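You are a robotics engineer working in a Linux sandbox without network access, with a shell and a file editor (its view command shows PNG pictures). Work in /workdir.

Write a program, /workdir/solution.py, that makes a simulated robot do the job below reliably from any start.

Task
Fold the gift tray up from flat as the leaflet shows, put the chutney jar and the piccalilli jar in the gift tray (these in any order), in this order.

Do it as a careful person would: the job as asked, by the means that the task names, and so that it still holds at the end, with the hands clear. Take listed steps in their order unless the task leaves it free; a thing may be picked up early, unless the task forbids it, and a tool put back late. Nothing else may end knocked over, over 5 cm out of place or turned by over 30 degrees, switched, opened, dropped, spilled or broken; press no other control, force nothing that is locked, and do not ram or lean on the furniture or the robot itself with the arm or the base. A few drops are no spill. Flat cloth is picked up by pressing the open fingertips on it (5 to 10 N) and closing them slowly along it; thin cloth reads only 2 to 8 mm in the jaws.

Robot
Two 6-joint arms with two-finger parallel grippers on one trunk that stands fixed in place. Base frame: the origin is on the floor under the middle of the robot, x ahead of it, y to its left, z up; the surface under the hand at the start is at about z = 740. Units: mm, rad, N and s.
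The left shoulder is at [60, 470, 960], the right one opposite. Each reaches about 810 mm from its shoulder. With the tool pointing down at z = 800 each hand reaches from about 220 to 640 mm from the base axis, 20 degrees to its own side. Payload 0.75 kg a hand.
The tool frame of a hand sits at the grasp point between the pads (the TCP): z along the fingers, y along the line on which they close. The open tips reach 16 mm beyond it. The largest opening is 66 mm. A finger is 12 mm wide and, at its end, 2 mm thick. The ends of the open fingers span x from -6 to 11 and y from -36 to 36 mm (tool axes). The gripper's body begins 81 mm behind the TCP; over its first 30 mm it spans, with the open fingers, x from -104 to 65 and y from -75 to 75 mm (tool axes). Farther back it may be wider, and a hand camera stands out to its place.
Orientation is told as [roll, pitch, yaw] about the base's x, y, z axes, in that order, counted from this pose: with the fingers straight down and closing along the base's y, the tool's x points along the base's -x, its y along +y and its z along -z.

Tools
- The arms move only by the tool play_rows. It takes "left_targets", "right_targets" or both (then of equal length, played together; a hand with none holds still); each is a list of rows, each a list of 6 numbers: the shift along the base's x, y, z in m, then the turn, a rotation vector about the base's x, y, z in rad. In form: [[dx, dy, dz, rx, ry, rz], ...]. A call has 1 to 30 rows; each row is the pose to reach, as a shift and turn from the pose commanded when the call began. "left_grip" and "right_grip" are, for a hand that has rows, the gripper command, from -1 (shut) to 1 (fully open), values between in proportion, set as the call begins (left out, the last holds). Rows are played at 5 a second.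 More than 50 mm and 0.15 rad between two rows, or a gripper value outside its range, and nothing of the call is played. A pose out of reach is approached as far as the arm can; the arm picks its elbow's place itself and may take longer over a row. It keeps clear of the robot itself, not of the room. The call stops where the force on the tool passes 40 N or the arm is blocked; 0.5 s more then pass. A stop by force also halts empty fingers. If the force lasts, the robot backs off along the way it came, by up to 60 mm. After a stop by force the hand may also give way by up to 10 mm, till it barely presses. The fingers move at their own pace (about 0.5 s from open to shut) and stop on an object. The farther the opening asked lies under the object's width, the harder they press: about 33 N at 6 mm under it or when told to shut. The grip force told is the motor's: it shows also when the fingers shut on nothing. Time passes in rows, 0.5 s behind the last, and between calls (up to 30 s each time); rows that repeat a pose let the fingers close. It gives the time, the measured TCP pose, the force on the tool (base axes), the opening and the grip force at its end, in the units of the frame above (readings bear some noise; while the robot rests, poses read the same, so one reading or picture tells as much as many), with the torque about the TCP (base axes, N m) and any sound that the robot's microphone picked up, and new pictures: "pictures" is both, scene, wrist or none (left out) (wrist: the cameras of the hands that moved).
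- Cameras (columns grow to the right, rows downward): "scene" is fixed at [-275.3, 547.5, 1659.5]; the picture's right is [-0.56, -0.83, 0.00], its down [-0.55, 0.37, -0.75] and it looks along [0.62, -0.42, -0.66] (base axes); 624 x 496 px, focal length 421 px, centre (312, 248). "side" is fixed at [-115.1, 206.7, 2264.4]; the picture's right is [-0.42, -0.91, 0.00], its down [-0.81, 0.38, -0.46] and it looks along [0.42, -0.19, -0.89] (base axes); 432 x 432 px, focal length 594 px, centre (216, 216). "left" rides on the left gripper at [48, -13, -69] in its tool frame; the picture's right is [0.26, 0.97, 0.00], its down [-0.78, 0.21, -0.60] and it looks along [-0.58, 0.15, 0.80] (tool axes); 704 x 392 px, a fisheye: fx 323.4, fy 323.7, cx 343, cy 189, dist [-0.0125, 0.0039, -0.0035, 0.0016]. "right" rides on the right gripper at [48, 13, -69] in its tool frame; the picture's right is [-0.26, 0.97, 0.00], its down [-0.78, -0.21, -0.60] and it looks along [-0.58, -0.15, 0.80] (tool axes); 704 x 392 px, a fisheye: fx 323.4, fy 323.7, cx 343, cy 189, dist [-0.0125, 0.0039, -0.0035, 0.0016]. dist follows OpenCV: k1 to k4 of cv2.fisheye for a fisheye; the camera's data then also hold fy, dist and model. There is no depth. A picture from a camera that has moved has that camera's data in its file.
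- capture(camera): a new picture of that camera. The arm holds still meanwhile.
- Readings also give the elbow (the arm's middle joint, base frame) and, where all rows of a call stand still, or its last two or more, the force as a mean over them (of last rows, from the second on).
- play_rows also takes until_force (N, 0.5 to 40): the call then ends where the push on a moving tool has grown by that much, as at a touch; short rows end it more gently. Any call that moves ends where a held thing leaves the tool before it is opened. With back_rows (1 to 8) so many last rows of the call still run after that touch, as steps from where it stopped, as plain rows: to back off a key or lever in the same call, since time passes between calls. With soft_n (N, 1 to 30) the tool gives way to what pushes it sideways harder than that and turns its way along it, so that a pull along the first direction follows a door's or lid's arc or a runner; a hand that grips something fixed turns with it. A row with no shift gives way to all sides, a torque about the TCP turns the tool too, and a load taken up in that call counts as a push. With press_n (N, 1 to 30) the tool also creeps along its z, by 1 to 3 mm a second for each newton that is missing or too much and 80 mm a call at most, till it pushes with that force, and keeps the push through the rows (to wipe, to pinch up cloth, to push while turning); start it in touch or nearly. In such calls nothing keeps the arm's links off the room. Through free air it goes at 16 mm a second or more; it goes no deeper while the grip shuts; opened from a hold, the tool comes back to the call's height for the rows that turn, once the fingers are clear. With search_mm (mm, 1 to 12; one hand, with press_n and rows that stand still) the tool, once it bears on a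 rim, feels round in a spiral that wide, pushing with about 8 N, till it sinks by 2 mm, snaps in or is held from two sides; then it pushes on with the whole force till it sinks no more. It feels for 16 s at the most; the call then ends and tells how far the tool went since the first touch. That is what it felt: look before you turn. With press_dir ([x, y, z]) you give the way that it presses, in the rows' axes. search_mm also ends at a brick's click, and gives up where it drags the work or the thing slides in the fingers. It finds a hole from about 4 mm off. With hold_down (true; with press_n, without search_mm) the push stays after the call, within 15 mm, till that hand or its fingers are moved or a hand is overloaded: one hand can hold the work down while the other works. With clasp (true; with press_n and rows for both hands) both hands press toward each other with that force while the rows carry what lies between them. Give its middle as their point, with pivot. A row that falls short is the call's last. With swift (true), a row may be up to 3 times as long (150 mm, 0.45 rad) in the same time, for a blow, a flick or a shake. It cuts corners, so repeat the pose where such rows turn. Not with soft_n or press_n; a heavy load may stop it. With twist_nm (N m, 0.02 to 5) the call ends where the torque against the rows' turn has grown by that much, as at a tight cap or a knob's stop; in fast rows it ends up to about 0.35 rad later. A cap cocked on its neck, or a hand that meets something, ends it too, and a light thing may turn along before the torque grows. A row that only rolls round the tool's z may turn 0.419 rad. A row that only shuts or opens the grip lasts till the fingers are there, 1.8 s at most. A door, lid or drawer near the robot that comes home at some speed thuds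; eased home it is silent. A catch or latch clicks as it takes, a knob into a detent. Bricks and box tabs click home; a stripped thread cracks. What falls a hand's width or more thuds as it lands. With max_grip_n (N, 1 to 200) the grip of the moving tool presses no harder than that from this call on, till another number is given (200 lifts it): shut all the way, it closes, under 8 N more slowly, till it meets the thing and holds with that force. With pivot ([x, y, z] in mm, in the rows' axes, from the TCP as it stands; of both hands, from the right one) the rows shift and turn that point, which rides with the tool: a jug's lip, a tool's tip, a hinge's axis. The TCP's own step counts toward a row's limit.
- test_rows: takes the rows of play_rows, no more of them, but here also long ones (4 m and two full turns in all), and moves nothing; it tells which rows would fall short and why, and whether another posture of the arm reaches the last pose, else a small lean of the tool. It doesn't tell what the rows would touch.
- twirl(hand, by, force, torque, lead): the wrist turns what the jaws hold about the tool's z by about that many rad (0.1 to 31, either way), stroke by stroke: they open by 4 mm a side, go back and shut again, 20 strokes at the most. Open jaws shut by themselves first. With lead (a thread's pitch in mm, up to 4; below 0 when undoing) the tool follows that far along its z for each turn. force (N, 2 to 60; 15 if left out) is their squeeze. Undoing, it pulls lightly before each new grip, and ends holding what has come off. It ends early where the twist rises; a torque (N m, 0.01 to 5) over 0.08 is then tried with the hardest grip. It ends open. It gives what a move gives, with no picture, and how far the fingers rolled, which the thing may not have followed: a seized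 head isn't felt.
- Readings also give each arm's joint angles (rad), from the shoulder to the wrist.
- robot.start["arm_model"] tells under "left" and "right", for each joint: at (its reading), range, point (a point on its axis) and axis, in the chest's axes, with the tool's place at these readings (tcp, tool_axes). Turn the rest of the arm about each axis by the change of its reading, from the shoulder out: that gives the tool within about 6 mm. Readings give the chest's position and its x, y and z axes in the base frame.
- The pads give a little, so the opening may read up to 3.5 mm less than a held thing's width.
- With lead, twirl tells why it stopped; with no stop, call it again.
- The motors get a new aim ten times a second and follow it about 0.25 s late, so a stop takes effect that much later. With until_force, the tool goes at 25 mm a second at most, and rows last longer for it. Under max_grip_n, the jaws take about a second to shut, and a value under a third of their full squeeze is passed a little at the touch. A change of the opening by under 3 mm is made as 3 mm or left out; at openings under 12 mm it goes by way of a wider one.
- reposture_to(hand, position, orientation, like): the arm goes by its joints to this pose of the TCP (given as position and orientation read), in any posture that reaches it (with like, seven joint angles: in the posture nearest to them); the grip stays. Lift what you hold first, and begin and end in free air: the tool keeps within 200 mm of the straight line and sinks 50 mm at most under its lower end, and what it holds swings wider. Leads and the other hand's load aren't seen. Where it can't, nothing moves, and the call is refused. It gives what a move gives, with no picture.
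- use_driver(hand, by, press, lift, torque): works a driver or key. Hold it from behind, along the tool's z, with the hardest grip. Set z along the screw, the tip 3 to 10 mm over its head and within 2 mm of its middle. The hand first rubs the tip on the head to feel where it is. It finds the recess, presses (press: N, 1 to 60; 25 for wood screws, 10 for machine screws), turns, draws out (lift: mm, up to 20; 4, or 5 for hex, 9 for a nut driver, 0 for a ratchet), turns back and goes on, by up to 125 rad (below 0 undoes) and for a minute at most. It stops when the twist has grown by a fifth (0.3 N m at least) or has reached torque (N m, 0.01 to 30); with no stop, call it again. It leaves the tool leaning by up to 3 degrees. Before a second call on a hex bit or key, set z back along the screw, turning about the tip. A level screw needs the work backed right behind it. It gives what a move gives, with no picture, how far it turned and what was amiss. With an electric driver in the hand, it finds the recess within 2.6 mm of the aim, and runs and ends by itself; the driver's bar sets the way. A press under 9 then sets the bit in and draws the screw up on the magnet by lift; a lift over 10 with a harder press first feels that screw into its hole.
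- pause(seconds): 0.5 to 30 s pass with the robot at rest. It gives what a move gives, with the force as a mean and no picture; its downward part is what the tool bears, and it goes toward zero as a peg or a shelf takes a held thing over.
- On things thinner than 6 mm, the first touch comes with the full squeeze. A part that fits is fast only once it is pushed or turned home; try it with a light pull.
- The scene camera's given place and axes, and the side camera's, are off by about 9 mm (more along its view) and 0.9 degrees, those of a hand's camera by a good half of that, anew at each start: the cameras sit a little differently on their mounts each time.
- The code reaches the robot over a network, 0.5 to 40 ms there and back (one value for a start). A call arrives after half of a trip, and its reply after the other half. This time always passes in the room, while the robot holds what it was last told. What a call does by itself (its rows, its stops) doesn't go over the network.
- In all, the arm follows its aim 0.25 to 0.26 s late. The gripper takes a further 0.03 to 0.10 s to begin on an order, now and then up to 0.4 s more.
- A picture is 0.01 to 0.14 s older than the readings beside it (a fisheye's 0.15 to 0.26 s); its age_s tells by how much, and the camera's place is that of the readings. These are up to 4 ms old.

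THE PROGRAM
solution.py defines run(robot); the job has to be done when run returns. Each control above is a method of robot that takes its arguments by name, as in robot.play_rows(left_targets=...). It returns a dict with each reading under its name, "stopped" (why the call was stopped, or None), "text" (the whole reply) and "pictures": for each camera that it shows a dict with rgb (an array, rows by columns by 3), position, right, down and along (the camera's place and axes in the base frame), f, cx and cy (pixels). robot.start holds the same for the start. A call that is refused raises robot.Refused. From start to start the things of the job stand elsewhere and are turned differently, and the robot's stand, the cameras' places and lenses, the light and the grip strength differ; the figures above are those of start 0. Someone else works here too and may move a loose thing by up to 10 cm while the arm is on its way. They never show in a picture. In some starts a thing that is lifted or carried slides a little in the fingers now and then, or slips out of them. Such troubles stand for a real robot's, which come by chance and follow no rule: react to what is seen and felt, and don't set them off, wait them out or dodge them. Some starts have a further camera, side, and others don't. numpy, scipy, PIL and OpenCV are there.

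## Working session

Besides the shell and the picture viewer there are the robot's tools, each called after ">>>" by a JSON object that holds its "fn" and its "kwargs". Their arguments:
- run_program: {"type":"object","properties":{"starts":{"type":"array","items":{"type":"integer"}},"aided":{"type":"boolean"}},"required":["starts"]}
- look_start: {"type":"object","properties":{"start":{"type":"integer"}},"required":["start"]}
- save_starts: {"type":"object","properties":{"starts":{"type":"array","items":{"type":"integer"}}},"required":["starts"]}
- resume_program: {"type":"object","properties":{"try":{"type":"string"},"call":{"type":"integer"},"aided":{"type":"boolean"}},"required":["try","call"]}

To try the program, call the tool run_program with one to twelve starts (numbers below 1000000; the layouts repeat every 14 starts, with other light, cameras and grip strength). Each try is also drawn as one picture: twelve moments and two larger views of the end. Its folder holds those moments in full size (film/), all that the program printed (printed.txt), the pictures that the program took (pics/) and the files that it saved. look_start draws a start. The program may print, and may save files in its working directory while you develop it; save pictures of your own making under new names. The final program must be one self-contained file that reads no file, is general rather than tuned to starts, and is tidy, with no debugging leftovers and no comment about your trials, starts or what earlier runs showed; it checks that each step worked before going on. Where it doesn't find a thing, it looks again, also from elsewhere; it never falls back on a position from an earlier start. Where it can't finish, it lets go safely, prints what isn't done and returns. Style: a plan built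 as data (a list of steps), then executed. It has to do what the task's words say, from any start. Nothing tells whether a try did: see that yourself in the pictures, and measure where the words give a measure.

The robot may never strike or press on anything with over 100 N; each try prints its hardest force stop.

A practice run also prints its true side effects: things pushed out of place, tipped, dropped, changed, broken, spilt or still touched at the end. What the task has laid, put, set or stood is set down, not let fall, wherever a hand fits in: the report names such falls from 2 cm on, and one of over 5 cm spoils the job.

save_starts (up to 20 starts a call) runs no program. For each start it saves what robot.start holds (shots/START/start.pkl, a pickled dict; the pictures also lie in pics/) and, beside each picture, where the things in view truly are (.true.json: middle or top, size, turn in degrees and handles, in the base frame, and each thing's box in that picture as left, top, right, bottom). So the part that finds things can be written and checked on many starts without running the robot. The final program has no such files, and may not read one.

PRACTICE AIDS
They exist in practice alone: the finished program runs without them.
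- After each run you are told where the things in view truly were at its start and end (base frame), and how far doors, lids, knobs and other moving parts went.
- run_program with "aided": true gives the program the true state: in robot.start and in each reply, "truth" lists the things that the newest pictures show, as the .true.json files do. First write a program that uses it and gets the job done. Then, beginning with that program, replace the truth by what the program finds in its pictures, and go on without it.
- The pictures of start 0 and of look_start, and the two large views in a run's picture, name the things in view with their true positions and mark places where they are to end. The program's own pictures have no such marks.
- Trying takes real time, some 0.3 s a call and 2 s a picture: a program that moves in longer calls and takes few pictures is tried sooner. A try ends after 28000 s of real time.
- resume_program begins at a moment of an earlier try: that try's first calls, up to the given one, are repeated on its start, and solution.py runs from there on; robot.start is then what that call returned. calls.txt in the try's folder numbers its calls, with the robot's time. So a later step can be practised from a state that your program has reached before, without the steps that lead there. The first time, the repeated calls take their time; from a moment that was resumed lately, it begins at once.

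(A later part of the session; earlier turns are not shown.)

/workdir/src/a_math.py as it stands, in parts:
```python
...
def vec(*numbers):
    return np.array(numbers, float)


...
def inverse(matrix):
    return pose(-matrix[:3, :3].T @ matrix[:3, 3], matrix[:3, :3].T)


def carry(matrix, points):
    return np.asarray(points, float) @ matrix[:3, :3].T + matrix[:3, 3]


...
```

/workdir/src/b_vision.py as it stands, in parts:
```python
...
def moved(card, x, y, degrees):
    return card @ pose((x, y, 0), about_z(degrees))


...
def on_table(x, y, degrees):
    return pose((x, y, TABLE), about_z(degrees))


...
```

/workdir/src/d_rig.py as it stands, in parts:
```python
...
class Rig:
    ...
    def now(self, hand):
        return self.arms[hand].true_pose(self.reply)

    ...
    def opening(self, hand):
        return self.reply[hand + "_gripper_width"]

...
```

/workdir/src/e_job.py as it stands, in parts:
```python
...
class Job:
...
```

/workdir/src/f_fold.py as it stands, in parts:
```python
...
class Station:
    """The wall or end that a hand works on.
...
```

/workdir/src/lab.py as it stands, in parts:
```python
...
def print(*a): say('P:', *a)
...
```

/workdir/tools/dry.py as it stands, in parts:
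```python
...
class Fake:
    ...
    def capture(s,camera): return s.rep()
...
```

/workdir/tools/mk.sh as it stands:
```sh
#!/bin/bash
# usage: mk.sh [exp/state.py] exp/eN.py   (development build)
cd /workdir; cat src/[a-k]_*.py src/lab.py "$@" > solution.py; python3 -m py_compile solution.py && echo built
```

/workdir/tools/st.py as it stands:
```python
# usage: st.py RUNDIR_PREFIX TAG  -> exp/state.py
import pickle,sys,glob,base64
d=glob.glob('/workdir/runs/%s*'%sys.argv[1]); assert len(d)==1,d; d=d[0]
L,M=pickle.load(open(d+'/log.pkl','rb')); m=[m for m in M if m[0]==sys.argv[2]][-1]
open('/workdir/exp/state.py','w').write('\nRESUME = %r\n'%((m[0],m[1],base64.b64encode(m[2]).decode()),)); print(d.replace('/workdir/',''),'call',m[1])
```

```bash
cd /workdir; python3 tools/st.py 055_start146 5; cat > exp/k9.py <<'E'
def run(robot):
    job = Job(robot); rig = job.rig; rig.reply = robot.start; spy = rig.robot
    spy.capture(camera='right'); spy.capture(camera='scene')
    g = spy.T['gift tray']; job.card = on_table(g['centre'][0] + 2.5, g['centre'][1] - 2.5, g['yaw'])
    st = Station(job, 'right', 'wall'); fr = moved(job.card, 0, 0, st.facing); w = rig.opening('right')
    Q = inverse(fr) @ rig.now('right')
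    builtins.print(w, carry(Q, vec(-3, -st.side * w / 2, -16)), carry(Q, vec(-3, st.side * w / 2, -16)), robot.start['right_contact_force'], robot.start['right_grasp_force'], g['centre'], g['yaw'])
E
tools/mk.sh exp/state.py exp/k9.py
```

```text
runs/055_start146 call 42
built
```

>>> {"fn": "resume_program", "kwargs": {"try": "054_start146", "call": 41, "aided": true}}

```text
start 146: the program ran to its end; ended at 93 s after 2 calls; force stops 0; side effects: gifttray front is still touched; picture: runs/056_start146/film.png
truly, at the start (base frame, mm): gift tray middle [372.0, -61.0, 741.0], turned -24.0 degrees; chutney jar middle [451.0, 257.0, 762.0], turned -40.0 degrees; gift tray inside top [374.0, -58.0, 742.0], turned -24.0 degrees; piccalilli jar middle [547.0, -341.0, 762.0], turned 119.0 degrees; gift tray left back ear middle [306.0, 56.0, 741.0], turned to 0.0 degrees (shut 90.0, open 0.0); gift tray back wall middle [405.0, 14.0, 741.0], turned to -0.0 degrees (shut 90.0, open 0.0); gift tray front wall middle [339.0, -137.0, 741.0], turned to -0.0 degrees (shut 90.0, open 0.0); gift tray right front ear middle [439.0, -178.0, 741.0], turned to -0.0 degrees (shut 90.0, open 0.0); gift tray left outer wall middle [270.0, -16.0, 741.0], turned to 0.0 degrees (shut 90.0, open 0.0); gift tray left wall top middle [244.0, -5.0, 741.0], turned to -0.0 degrees (shut 90.0, open 0.0); gift tray left inner wall middle [218.0, 6.0, 741.0], turned to -0.0 degrees (shut 90.0, open 0.0); gift tray right outer wall middle [475.0, -106.0, 741.0], turned to 0.0 degrees (shut 90.0, open 0.0); gift tray right wall top middle [501.0, -118.0, 741.0], turned to -0.0 degrees (shut 90.0, open 0.0); gift tray right inner wall middle [526.0, -129.0, 741.0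], turned to -0.0 degrees (shut 90.0, open 0.0); gift tray left front ear middle [241.0, -92.0, 741.0], turned to -0.0 degrees (shut 90.0, open 0.0); gift tray right back ear middle [503.0, -31.0, 741.0], turned to -0.0 degrees (shut 90.0, open 0.0)
truly, at the end (base frame, mm): gift tray middle [364.0, -5.0, 741.0], turned 24.0 degrees; chutney jar middle [427.0, 416.0, 762.0], turned -40.0 degrees; gift tray inside top [363.0, -2.0, 742.0], turned 24.0 degrees; piccalilli jar middle [547.0, -341.0, 762.0], turned 119.0 degrees; gift tray front wall middle [397.0, -80.0, 741.0], turned to -0.2 degrees (shut 90.0, open 0.0); gift tray left front ear middle [298.0, -122.0, 741.0], turned to 1.2 degrees (shut 90.0, open 0.0); gift tray left outer wall middle [262.0, -50.0, 741.0], turned to 0.2 degrees (shut 90.0, open 0.0); gift tray right front ear middle [496.0, -35.0, 741.0], turned to 0.3 degrees (shut 90.0, open 0.0); gift tray left wall top middle [236.0, -62.0, 741.0], turned to 0.0 degrees (shut 90.0, open 0.0); gift tray right outer wall middle [467.0, 40.0, 741.0], turned to 0.0 degrees (shut 90.0, open 0.0); gift tray left inner wall middle [211.0, -73.0, 741.0], turned to 0.0 degrees (shut 90.0, open 0.0); gift tray back wall middle [331.0, 70.0, 741.0], turned to -0.0 degrees (shut 90.0, open 0.0); gift tray left back ear middle [233.0, 25.0, 741.0], turned to 0.7 degrees (shut 90.0, open 0.0); gift tray right back ear middle [431.0, 112.0, 741.0], turned to 0.4 degrees (shut 90.0, open 0.0); gift tray right wall top middle [493.0, 51.0, 741.0], turned to -0.0 degrees (shut 90.0, open 0.0); gift tray right inner wall middle [518.0, 63.0, 741.0], turned to 0.0 degrees (shut 90.0, open 0.0)
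truly, parts that move: gift tray left back ear turns from 90 (shut) to 0 (open) degrees: 0 at the start, 0 to 0.7 on the way, 0.7 at the end; gift tray back wall turns from 90 (shut) to 0 (open) degrees: -0 at the start, -0.1 to -0 on the way, -0 at the end; gift tray front wall turns from 90 (shut) to 0 (open) degrees: -0 at the start, -0.2 to 0.1 on the way, -0.2 at the end; gift tray right front ear turns from 90 (shut) to 0 (open) degrees: -0 at the start, -0 to 0.3 on the way, 0.3 at the end; gift tray left outer wall turns from 90 (shut) to 0 (open) degrees: 0 at the start, 0 to 0.2 on the way, 0.2 at the end; gift tray left wall top turns from 90 (shut) to 0 (open) degrees: -0 at the start, -0 to -0 on the way, 0 at the end; gift tray left inner wall turns from 90 (shut) to 0 (open) degrees: -0 at the start, -0 to -0 on the way, 0 at the end; gift tray right outer wall turns from 90 (shut) to 0 (open) degrees: 0 at the start, 0 to 0 on the way, 0 at the end
48.6 [ 53.1 -26.8   2.4] [101.7 -25.3   1.8] [-0.6, -0.4, 18.6] 1.4 [364.0, -5.0, 741.0] 24.0
```

>>> {"fn": "resume_program", "kwargs": {"try": "054_start146", "call": 53, "aided": true}}

```text
start 146: the program ran to its end; ended at 117 s after 2 calls; force stops 0; side effects: gifttray is still touched; gifttray front is still touched; picture: runs/057_start146/film.png
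truly, at the start (base frame, mm): gift tray middle [372.0, -61.0, 741.0], turned -24.0 degrees; chutney jar middle [451.0, 257.0, 762.0], turned -40.0 degrees; gift tray inside top [374.0, -58.0, 742.0], turned -24.0 degrees; piccalilli jar middle [547.0, -341.0, 762.0], turned 119.0 degrees; gift tray left back ear middle [306.0, 56.0, 741.0], turned to 0.0 degrees (shut 90.0, open 0.0); gift tray back wall middle [405.0, 14.0, 741.0], turned to -0.0 degrees (shut 90.0, open 0.0); gift tray front wall middle [339.0, -137.0, 741.0], turned to -0.0 degrees (shut 90.0, open 0.0); gift tray right front ear middle [439.0, -178.0, 741.0], turned to -0.0 degrees (shut 90.0, open 0.0); gift tray left outer wall middle [270.0, -16.0, 741.0], turned to 0.0 degrees (shut 90.0, open 0.0); gift tray left wall top middle [244.0, -5.0, 741.0], turned to -0.0 degrees (shut 90.0, open 0.0); gift tray left inner wall middle [218.0, 6.0, 741.0], turned to -0.0 degrees (shut 90.0, open 0.0); gift tray right outer wall middle [475.0, -106.0, 741.0], turned to 0.0 degrees (shut 90.0, open 0.0); gift tray right wall top middle [501.0, -118.0, 741.0], turned to -0.0 degrees (shut 90.0, open 0.0); gift tray right inner wall middle [526.0, -129.0, 741.0], turned to -0.0 degrees (shut 90.0, open 0.0); gift tray left front ear middle [241.0, -92.0, 741.0], turned to -0.0 degrees (shut 90.0, open 0.0); gift tray right back ear middle [503.0, -31.0, 741.0], turned to -0.0 degrees (shut 90.0, open 0.0)
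truly, at the end (base frame, mm): gift tray middle [366.0, -6.0, 741.0], turned 24.0 degrees; chutney jar middle [427.0, 416.0, 762.0], turned -40.0 degrees; gift tray inside top [364.0, -2.0, 742.0], turned 24.0 degrees; piccalilli jar middle [547.0, -341.0, 762.0], turned 119.0 degrees; gift tray front wall middle [399.0, -81.0, 741.0], turned to -0.1 degrees (shut 90.0, open 0.0); gift tray left front ear middle [300.0, -123.0, 741.0], turned to 1.3 degrees (shut 90.0, open 0.0); gift tray left outer wall middle [263.0, -51.0, 741.0], turned to 0.2 degrees (shut 90.0, open 0.0); gift tray right front ear middle [497.0, -35.0, 741.0], turned to 0.3 degrees (shut 90.0, open 0.0); gift tray left wall top middle [237.0, -63.0, 741.0], turned to 0.0 degrees (shut 90.0, open 0.0); gift tray right outer wall middle [468.0, 40.0, 741.0], turned to 0.1 degrees (shut 90.0, open 0.0); gift tray back wall middle [332.0, 69.0, 741.0], turned to 0.0 degrees (shut 90.0, open 0.0); gift tray left inner wall middle [212.0, -74.0, 741.0], turned to 0.0 degrees (shut 90.0, open 0.0); gift tray left back ear middle [234.0, 24.0, 741.0], turned to 0.7 degrees (shut 90.0, open 0.0); gift tray right wall top middle [494.0, 52.0, 741.0], turned to -0.0 degrees (shut 90.0, open 0.0); gift tray right back ear middle [431.0, 112.0, 741.0], turned to 0.4 degrees (shut 90.0, open 0.0); gift tray right inner wall middle [519.0, 63.0, 741.0], turned to -0.0 degrees (shut 90.0, open 0.0)
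truly, parts that move: gift tray left back ear turns from 90 (shut) to 0 (open) degrees: 0 at the start, 0 to 0.7 on the way, 0.7 at the end; gift tray back wall turns from 90 (shut) to 0 (open) degrees: -0 at the start, -0 to -0 on the way, 0 at the end; gift tray front wall turns from 90 (shut) to 0 (open) degrees: -0 at the start, -0.2 to 0.1 on the way, -0.1 at the end; gift tray right front ear turns from 90 (shut) to 0 (open) degrees: -0 at the start, -0 to 0.3 on the way, 0.3 at the end; gift tray left outer wall turns from 90 (shut) to 0 (open) degrees: 0 at the start, 0 to 0.2 on the way, 0.2 at the end; gift tray left wall top turns from 90 (shut) to 0 (open) degrees: -0 at the start, -0 to -0 on the way, 0 at the end; gift tray left inner wall turns from 90 (shut) to 0 (open) degrees: -0 at the start, -0 to -0 on the way, 0 at the end; gift tray right outer wall turns from 90 (shut) to 0 (open) degrees: 0 at the start, 0 to 0.1 on the way, 0.1 at the end
47.6 [ 46.8 -25.9   2.4] [ 94.4 -24.4   1.9] [-0.4, 1.7, 16.6] 1.1 [366.0, -6.0, 741.0] 24.0
```

```bash
cd /workdir; cp keep/v054.py solution.py; python3 -m py_compile solution.py; wc -l solution.py; cat src/[a-k]_*.py | diff - keep/v054.py && echo same; grep -n "def crack_crease" -A 150 src/f_fold.py
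```

```text
1612 solution.py
same
157:def crack_crease(job, hand, kind):
158-    """Gives a flat wall or flap its first bend, so that a fingertip can get under it.
159-
160-    The inner fingertip presses the card down, the outer one takes its edge, and the hand rocks inward.
161-    """
162-    rig, station, push, lean = job.rig, Station(job, hand, kind), 15.0, job.lean[hand, kind]
163-    edge, y = (WALL_EDGE, -25) if kind == "wall" else (FLAP_EDGE - 1, 0)
164-
165-    def at(tilt, opening, force=0.0, z=CARD):
166-        return station.inner(edge + 2.5 - OPEN, y, z, tilt, opening, (0, 0, -force))
167-
168-    rig.travel({hand: [at(0, OPEN, z=70), at(lean, OPEN, z=25)], OTHER[hand]: aside(OTHER[hand])},
169-               grip={hand: OPEN}, max_grip_n=FULL_GRIP)
170-    job.check(hand)
171-    rig.move({hand: [at(lean, OPEN, z=20), at(lean, OPEN), at(lean, OPEN, push)]}, pace=7)
172-    job.expect({(kind, station.sign): 12}, 8)
173-    job.shift = 12.0
174-    rig.move({hand: [at(lean, opening, push) for opening in (64, 62, 61)] + [at(lean + 1, 61, push)]},
175-             grip={hand: 46}, max_grip_n=10, rest=2)
176-    bite, tilt = rig.opening(hand), 0
177-    if station.outer_tip()[0] < edge - 3:  # the outer tip rode over the edge
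178-        job.lean[hand, kind] += 0.5
179-    elif bite < 56:  # the inner tip bore too little and slid; in the crease it would get caught
180-        job.lean[hand, kind] -= 0.4
181-    else:
182-        tilt = min((t for t in range(-36, -20, 2) if reach_margin(hand, at(t, bite, push)) > 4), default=-20)
183-        rig.move({hand: [at(t, bite, push + t / 12) for t in (1, -2, -7, tilt)]})
184-        if rig.opening(hand) < bite - 9:  # the outer tip had too little of the edge
185-            job.lean[hand, kind] += 0.25
186-    bite = rig.opening(hand)
187-    rig.move({hand: [at(tilt, bite), at(0.85 * tilt, bite, z=8), at(0.7 * tilt, bite, z=25), at(-5, bite, z=70)]},
188-             grip={hand: min(bite + 2, OPEN)}, pace=15, rest=0)
189-
190-
191-def edge_lifted(job, hand, kind):
192-    return job.angles[kind, Station(job, hand, kind).sign] > 10.5
193-
194-
195-def raise_wall(job, hand):
196-    """Gets a fingertip under the long wall and holds it bent well past upright, for it springs back."""
197-    rig, station = job.rig, Station(job, hand, "wall")
198-    station.hold(0, -42, station.outer(125, -30, 85, 30, OPEN))
199-
200-    def at(radius, degrees, load=0.0):
201-        cos, sin = np.cos(np.radians(degrees)), np.sin(np.radians(degrees))
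202-        force = load * (0.08 + degrees / 152) * vec(-sin, 0, cos)
203-        return station.outer(WALL_HINGE + radius * cos, 42, 1 + radius * sin, 50, 34, force)
204-
205-    rig.travel({hand: [at(100, 50), at(82, 25)]}, grip={hand: 34}, rest=0)
206-    rig.move({hand: [at(68, 15), at(64, 3.5)]}, pace=12)
207-    job.expect({("wall", station.sign): 55}, 25)
208-    rig.move({hand: [at(44, 6)] + [at(41, degrees, 3.5) for degrees in (15, 30, 50, 70, 90, 110, 125, 138)]},
209-             pace=10, rest=2)
210-    for _ in range(4):
211-        x, _, z = station.outer_tip() - (WALL_HINGE, 0, 1)
212-        radius, degrees = np.hypot(x, z), np.degrees(np.arctan2(z, x))
213-        if degrees > 143 and radius < 51:
214-            break
215-        step = at(min(radius, 46), 146)[:3, 3] - at(radius, max(degrees, 127))[:3, 3]
216-        rig.move({hand: [shifted(rig.aim(hand), *step)]}, pace=6, rest=2)
217-    job.expect({("ear", end, station.sign): -8 for end in (1, -1)}, 6)
218-    rig.wait(20)
219-    rig.move({hand: [at(44, 110, 2), at(50, 85), at(65, 65), at(110, 60)]}, pace=15, rest=0)
220-    rig.rise([OTHER[hand]])
221-
222-
223-def wall_stands(job, hand):
224-    return job.angles["wall", Station(job, hand, "wall").sign] > 83
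225-
226-
227-def open_ears(job, hand):
228-    station = Station(job, hand, "end")
229-    return [y for y in (1, -1) if job.angles[station.ear(y)] < 84]
230-
231-
232-def fold_ears(job, hand):
233-    """Sweeps the ears of an end in with the shut fingertips, while the other hand props their wall."""
234-    rig, station, other = job.rig, Station(job, hand, "end"), OTHER[hand]
235-
236-    def look_at_ears():
237-        rig.travel({other: station.holder(-28, 0, 85), hand: station.over_end()}, grip={other: 0, hand: OPEN})
238-        job.check(hand, [station.ear(y) for y in (1, -1)])
239-
240-    look_at_ears()
241-    for y in open_ears(job, hand):
242-        def arc(degrees, radius=42, z=25):
243-            return station.outer(EAR_HINGE + radius * np.cos(np.radians(degrees)),
244-                                 y * (59 - radius * np.sin(np.radians(degrees))), z, 35)
245-
246-        behind = min(job.angles[station.ear(y)], -10) - 30
247-        rig.travel({hand: [arc(behind, 46, z) for z in (75, 25)],
248-                    other: [station.holder(-28, 0, z) for z in (40, 14)]}, grip={hand: 0})
249-        rig.move({other: [station.holder(-28, 37 * y, *down) for down in ((10,), (CARD,), (CARD, 14))]}, pace=9)
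250-        job.expect({station.ear(y): 45}, 35)
251-        job.expect({station.wall(y): 81}, 6)
252-        rig.move({hand: [arc(degrees) for degrees in (-20, 0, 20, 40, 60, 80, 100, 120, 135, 150)]}, pace=15, rest=2)
253-        rig.wait(8)
254-        job.expect({station.ear(y): 90}, 20)
255-        rig.move({hand: [arc(120), arc(90), arc(60), station.outer(115, 20 * y, 75, 35)]}, pace=20, rest=0)
256-        rig.move({other: [station.holder(-28, *at) for at in ((37 * y, CARD), (35 * y, 12), (0, 16))]}, pace=15, rest=0)
257-    rig.rise([other])
258-    look_at_ears()
259-
260-
261-def square_walls(job, hand):
262-    """Nudges the long walls upright again. They stay, and so keep the ears' corners low under the end's top."""
263-    rig, station = job.rig, Station(job, hand, "end")
264-    station.hold(-28, 0, station.over_end())
265-    for y in (1, -1):
266-        rig.travel({hand: [station.outer(45, 85 * y, z, 35) for z in (80, 42)]}, grip={hand: 0}, rest=0)
267-        job.expect({station.wall(y): 86}, 5)
268-        rig.move({hand: [station.outer(45, 63 * y, 42, 35)]}, pace=10, rest=2)
269-        rig.move({hand: [station.outer(45, 75 * y, z, 35) for z in (45, 80)]}, rest=0)
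270-    rig.rise([OTHER[hand]])
271-
272-
273-def walls_square(job, least=84.5):
274-    return min(job.angles["wall", sign] for sign in (1, -1)) > least
275-
276-
277-END_Y = 28  # where along an end the fingers work: over one of its tabs
278-
279-
280-def lift_end(job, hand):
281-    """Lifts the end by its flap, so that both fingers fit under it afterwards."""
282-    rig, station = job.rig, Station(job, hand, "end")
283-    station.hold(-28, -25, station.over_end())
284-
285-    def path(*spots):
286-        return [station.outer(x, END_Y, z, 42, OPEN) for x, z in spots]
287-
288-    rig.travel({hand: path((215, 70))}, rest=0)
289-    rig.move({hand: path((212, 20), (208, 5))}, pace=15)
290-    job.expect({("end", station.sign): 22}, 12)
291-    rig.move({hand: path((178, 6), (172, 28), (156, 57), (134, 77), (108, 87))}, pace=12)
292-    rig.move({hand: path((134, 77), (165, 55), (215, 40), (220, 90))}, pace=22, rest=0)
293-    rig.rise([OTHER[hand]])
294-
295-
296-def end_lifted(job, hand):
297-    return job.angles["end", Station(job, hand, "end").sign] > 15
298-
299-
300-def close_end(job, hand):
301-    """Rolls the end over the ears, squeezes it flat and slides its tabs down into their slots.
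302-
303-    The inner finger takes the flap up, over and down; the outer one backs the end's outside.
304-    """
305-    rig, station = job.rig, Station(job, hand, "end")
306-    station.hold(-28, -25, station.over_end())
307-
```

```bash
cd /workdir; cat tools/pinches.py
```

```text
import sys; exec(open('/workdir/tools/ld.py').read())
for d in sorted(glob.glob('/workdir/runs/%s*'%sys.argv[1])):
    L=loadlog(d.split('/')[-1]); out=open(d+'/out.txt').read().split('\n')
    for k,e in enumerate(L):
        if e['name']!='play_rows' or e['kw'].get('max_grip_n')!=10: continue
        hand='left' if 'left_targets' in e['kw'] else 'right'
        title=[l for l in out[:e['line']] if l.startswith('P: lift')][-1]; kind='wall' if 'wall' in title else 'flap'
        s=''
        for ee in L[k-1:k+2]:
            job=jobat(L,ee['n']); st=Station(job,hand,kind); fr=moved(job.card,0,0,st.facing); w=job.rig.opening(hand)
            Q=inverse(fr)@job.rig.now(hand); i,o=carry(Q,vec(-3,-st.side*w/2,-16)), carry(Q,vec(-3,st.side*w/2,-16))
            s+=' | w%4.1f x%5.1f %5.1f z%4.1f %4.1f%s'%(w,i[0],o[0],i[2],o[2],' STOP' if ee['r']['stopped'] else '')
        first=L[k-2]['name']=='capture'
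        print(d[-2:],e['n'],hand[0],kind[0],'1' if first else '2',s,'OK' if w>52 else '')
```

```bash
cd /workdir; for r in 034 035 036 046 055; do python3 tools/pinches.py $r 2>&1 | sed "s/^/$r /" ; done > /tmp/pinches.txt; wc -l /tmp/pinches.txt; grep -v OK /tmp/pinches.txt | cut -c1-140 | head -120
```

```text
191 /tmp/pinches.txt
034 42 38 r w 1  | w65.9 x 45.8 111.6 z 1.1 -0.1 | w62.7 x 46.4 109.1 z 1.2  0.1 | w46.9 x 46.0  85.7 z 2.2 27.2 
034 44 50 r w 1  | w66.1 x 46.0 112.1 z 1.1  0.0 | w61.9 x 46.7 108.6 z 1.3  0.1 | w44.8 x 46.8  84.6 z 2.1 26.1 
034 44 57 r w 1  | w66.1 x 46.0 112.0 z 1.4 -0.3 | w57.1 x 51.6 108.6 z 1.3 -0.5 | w45.4 x 49.6  87.9 z 2.1 26.5 
034 44 70 r w 1  | w65.7 x 45.4 111.1 z 1.0 -0.8 | w55.3 x 52.7 107.9 z 1.5 -0.3 | w51.7 x 53.7 105.2 z 1.5  5.5 STOP 
034 44 114 l w 1  | w66.1 x 45.7 111.7 z 2.2  1.1 | w61.9 x 46.2 108.0 z 2.3  1.0 | w47.3 x 45.9  85.8 z 3.3 28.7 
034 48 42 r w 1  | w65.9 x 45.7 111.6 z 1.4  0.0 | w62.6 x 46.5 109.0 z 1.4 -0.4 | w46.1 x 45.8  84.8 z 2.0 26.5 
034 49 57 r w 1  | w66.0 x 44.7 110.7 z 0.6 -0.4 | w62.6 x 45.7 108.2 z 0.6 -0.8 | w45.2 x 45.4  83.4 z 1.7 26.1 
034 51 47 l w 1  | w65.9 x 46.1 112.0 z 2.2  1.0 | w58.8 x 49.2 107.9 z 2.3  0.8 | w47.0 x 48.0  87.7 z 2.7 27.9 
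034 53 59 l w 1  | w65.7 x 47.7 113.4 z 2.1  1.1 | w60.0 x 48.1 108.0 z 2.3  0.7 | w47.9 x 47.1  87.5 z 3.3 29.1 
035 42 35 r w 1  | w65.2 x 46.5 111.6 z 1.2 -0.1 | w61.5 x 47.2 108.7 z 1.3  0.0 | w44.2 x 47.2  84.5 z 2.3 25.9 
035 58 48 r w 1  | w66.1 x 45.1 111.2 z 1.8  0.7 | w62.7 x 45.8 108.5 z 1.7  0.2 | w50.4 x 46.8  89.3 z 2.8 29.9 
035 58 74 l w 1  | w66.1 x 45.6 111.7 z 1.8  1.0 | w61.6 x 46.7 108.2 z 1.8  0.4 | w44.0 x 46.1  83.1 z 2.7 26.7 
035 58 81 l w 1  | w66.1 x 45.9 111.9 z 2.1  1.0 | w61.6 x 46.5 108.1 z 1.8  0.2 | w44.5 x 46.5  84.2 z 2.6 26.3 
035 58 88 l w 1  | w66.1 x 44.4 110.4 z 2.2  0.7 | w63.3 x 44.7 108.0 z 2.0  0.2 | w50.1 x 45.7  87.9 z 2.8 29.7 
035 59 35 r w 1  | w66.0 x 45.4 111.4 z 2.3  1.3 | w62.4 x 46.5 108.8 z 2.1  0.8 | w43.4 x 46.3  82.9 z 3.5 26.9 
035 59 69 l w 1  | w66.0 x 45.7 111.7 z 3.0  1.9 | w61.9 x 46.4 108.3 z 3.0  1.6 | w46.3 x 46.7  85.9 z 4.3 29.0 
035 61 53 r w 1  | w65.9 x 45.4 111.3 z 3.9  3.0 | w61.8 x 45.9 107.7 z 3.9  2.5 | w44.8 x 46.2  84.1 z 4.2 28.2 
035 61 60 r w 1  | w65.9 x 45.0 110.8 z 3.7  2.4 | w62.4 x 45.6 107.9 z 3.9  2.2 | w47.7 x 45.4  86.0 z 4.5 29.7 
035 61 93 l w 1  | w65.9 x 46.2 112.1 z 3.6  2.3 | w61.4 x 46.6 108.0 z 3.7  2.3 | w47.0 x 46.1  85.9 z 5.1 30.2 
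035 68 52 r w 1  | w65.9 x 46.0 111.8 z 3.1  2.1 | w61.6 x 46.9 108.5 z 3.2  1.9 | w43.7 x 46.1  83.0 z 4.5 27.9 
035 69 35 r w 1  | w65.9 x 45.0 110.9 z 2.0  0.9 | w62.6 x 45.3 107.9 z 2.2  0.8 | w48.2 x 45.0  85.5 z 2.5 28.6 
035 69 63 l w 1  | w65.9 x 45.5 111.4 z 3.3  2.3 | w62.6 x 46.0 108.6 z 3.2  2.1 | w48.2 x 45.8  86.6 z 5.1 30.8 
035 71 57 r w 1  | w66.0 x 46.5 112.5 z 3.1  2.7 | w60.8 x 47.3 108.1 z 3.0  1.9 | w46.2 x 46.7  86.0 z 4.1 28.3 
035 71 64 r w 1  | w66.0 x 46.2 112.2 z 2.9  2.4 | w60.2 x 47.7 107.8 z 2.9  1.9 | w51.4 x 54.0  97.2 z 4.3 32.1 
035 71 92 l w 1  | w66.0 x 45.4 111.4 z 2.3  1.4 | w62.2 x 45.7 107.8 z 2.2  1.0 | w46.2 x 45.0  84.0 z 3.0 27.9 
035 74 43 r w 1  | w65.7 x 47.1 112.8 z 2.7  1.6 | w60.6 x 47.3 107.8 z 2.7  1.3 | w46.4 x 46.0  85.3 z 4.1 28.9 
036 76 61 r w 1  | w66.0 x 45.1 111.1 z 1.9  3.0 | w46.3 x 48.6  94.9 z 1.8  1.8 | w50.3 x 43.2  93.3 z64.9 69.7 
036 76 67 r w 1  | w66.0 x 46.4 112.4 z 1.8  4.0 | w46.6 x 48.7  95.3 z 1.9  2.5 | w50.6 x 42.5  92.9 z66.6 71.2 
036 76 73 r w 1  | w65.7 x 46.8 112.5 z 2.1  4.6 | w46.6 x 47.6  94.2 z 2.0  3.0 | w50.6 x 43.3  93.7 z65.1 69.8 
036 76 79 r w 1  | w65.5 x 47.1 112.5 z 1.9  5.1 | w47.4 x 47.3  94.7 z 2.0  3.4 | w51.4 x 42.7  93.9 z65.1 69.7 
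036 76 85 r w 1  | w66.0 x 45.9 111.8 z 2.0  5.9 | w46.3 x 48.5  94.8 z 2.0  3.6 | w50.3 x 42.7  92.8 z66.0 70.4 
036 76 91 r w 1  | w65.8 x 46.8 112.4 z 2.0  6.4 | w47.5 x 48.7  96.2 z 1.9  4.1 | w51.5 x 43.0  94.3 z67.3 72.0 
036 77 53 r w 1  | w65.9 x 45.1 111.0 z 2.2  1.0 | w62.9 x 45.4 108.2 z 2.2  0.3 | w44.1 x 45.0  82.4 z 3.1 26.3 
036 77 85 l w 1  | w65.9 x 45.8 111.7 z 2.0  0.8 | w62.2 x 45.7 107.8 z 2.0  0.4 | w44.4 x 45.8  83.3 z 2.9 26.5 
036 78 54 l w 1  | w66.1 x 45.6 111.7 z 1.8  0.8 | w62.1 x 46.7 108.8 z 2.0  0.5 | w45.5 x 45.8  84.2 z 3.1 27.4 
036 79 22 r w 1  | w66.0 x 47.1 113.1 z 2.3  1.2 | w60.8 x 48.0 108.7 z 2.3  1.0 | w46.5 x 47.3  86.4 z 3.5 28.6 
036 79 61 l w 1  | w66.0 x 46.8 112.8 z 2.4  1.8 | w61.0 x 47.2 108.2 z 2.4  1.7 | w45.0 x 47.1  85.1 z 3.5 27.7 
036 80 55 r w 1  | w66.0 x 45.1 111.1 z 2.4  1.4 | w62.5 x 45.4 107.9 z 2.5  1.3 | w44.4 x 45.2  82.7 z 3.2 27.0 
036 80 62 r w 1  | w66.0 x 45.4 111.3 z 2.4  1.6 | w62.3 x 45.6 107.9 z 2.5  1.1 | w43.8 x 45.0  81.8 z 3.2 26.9 
036 80 94 l w 1  | w66.0 x 45.9 111.9 z 1.9  1.0 | w61.8 x 46.5 108.3 z 1.9  0.7 | w46.6 x 46.0  85.3 z 2.8 27.9 
036 81 67 l w 1  | w66.0 x 46.0 112.0 z 1.7  1.1 | w61.9 x 46.4 108.3 z 1.7  0.1 | w45.1 x 46.9  84.9 z 2.4 26.7 
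036 81 74 l w 1  | w66.0 x 45.0 111.0 z 1.8  0.8 | w62.8 x 45.8 108.6 z 1.6 -0.1 | w44.4 x 45.4  82.8 z 2.4 26.2 
036 83 61 l w 1  | w66.0 x 45.1 111.1 z 3.2  2.0 | w62.3 x 45.7 108.0 z 3.2  1.6 | w50.6 x 45.4  88.3 z 4.7 31.6 
036 84 37 r w 1  | w65.9 x 47.9 113.8 z 0.3 -0.6 | w56.2 x 52.9 109.0 z 0.6 -0.8 | w51.5 x 55.1  98.2 z 1.6 29.7 
036 84 63 l w 1  | w65.9 x 46.4 112.3 z 3.1  2.1 | w61.6 x 46.4 108.0 z 3.1  1.7 | w44.9 x 46.1  84.0 z 3.9 27.9 
036 87 45 r w 1  | w66.1 x 45.1 111.2 z 2.6  1.7 | w62.5 x 46.0 108.5 z 2.6  1.1 | w44.5 x 45.1  82.6 z 3.1 27.0 
046 20 29 r w 1  | w66.0 x 43.9 109.9 z 2.9  1.7 | w64.1 x 44.1 108.2 z 2.8  1.3 | w47.7 x 44.6  85.0 z 3.5 28.9 
046 20 54 l w 1  | w66.0 x 45.9 111.8 z 2.1  1.0 | w62.1 x 46.7 108.8 z 1.9  0.4 | w47.1 x 45.8  85.6 z 3.4 28.5 
046 22 72 l w 1  | w66.0 x 46.0 112.0 z 2.3  1.3 | w61.9 x 46.9 108.7 z 2.3  0.9 | w43.4 x 46.2  82.8 z 3.2 26.5 
055 46 46 r w 1  | w66.0 x 45.8 111.8 z 2.2  0.9 | w62.2 x 46.2 108.4 z 2.5  0.9 | w44.2 x 46.8  84.2 z 2.9 26.6 
```

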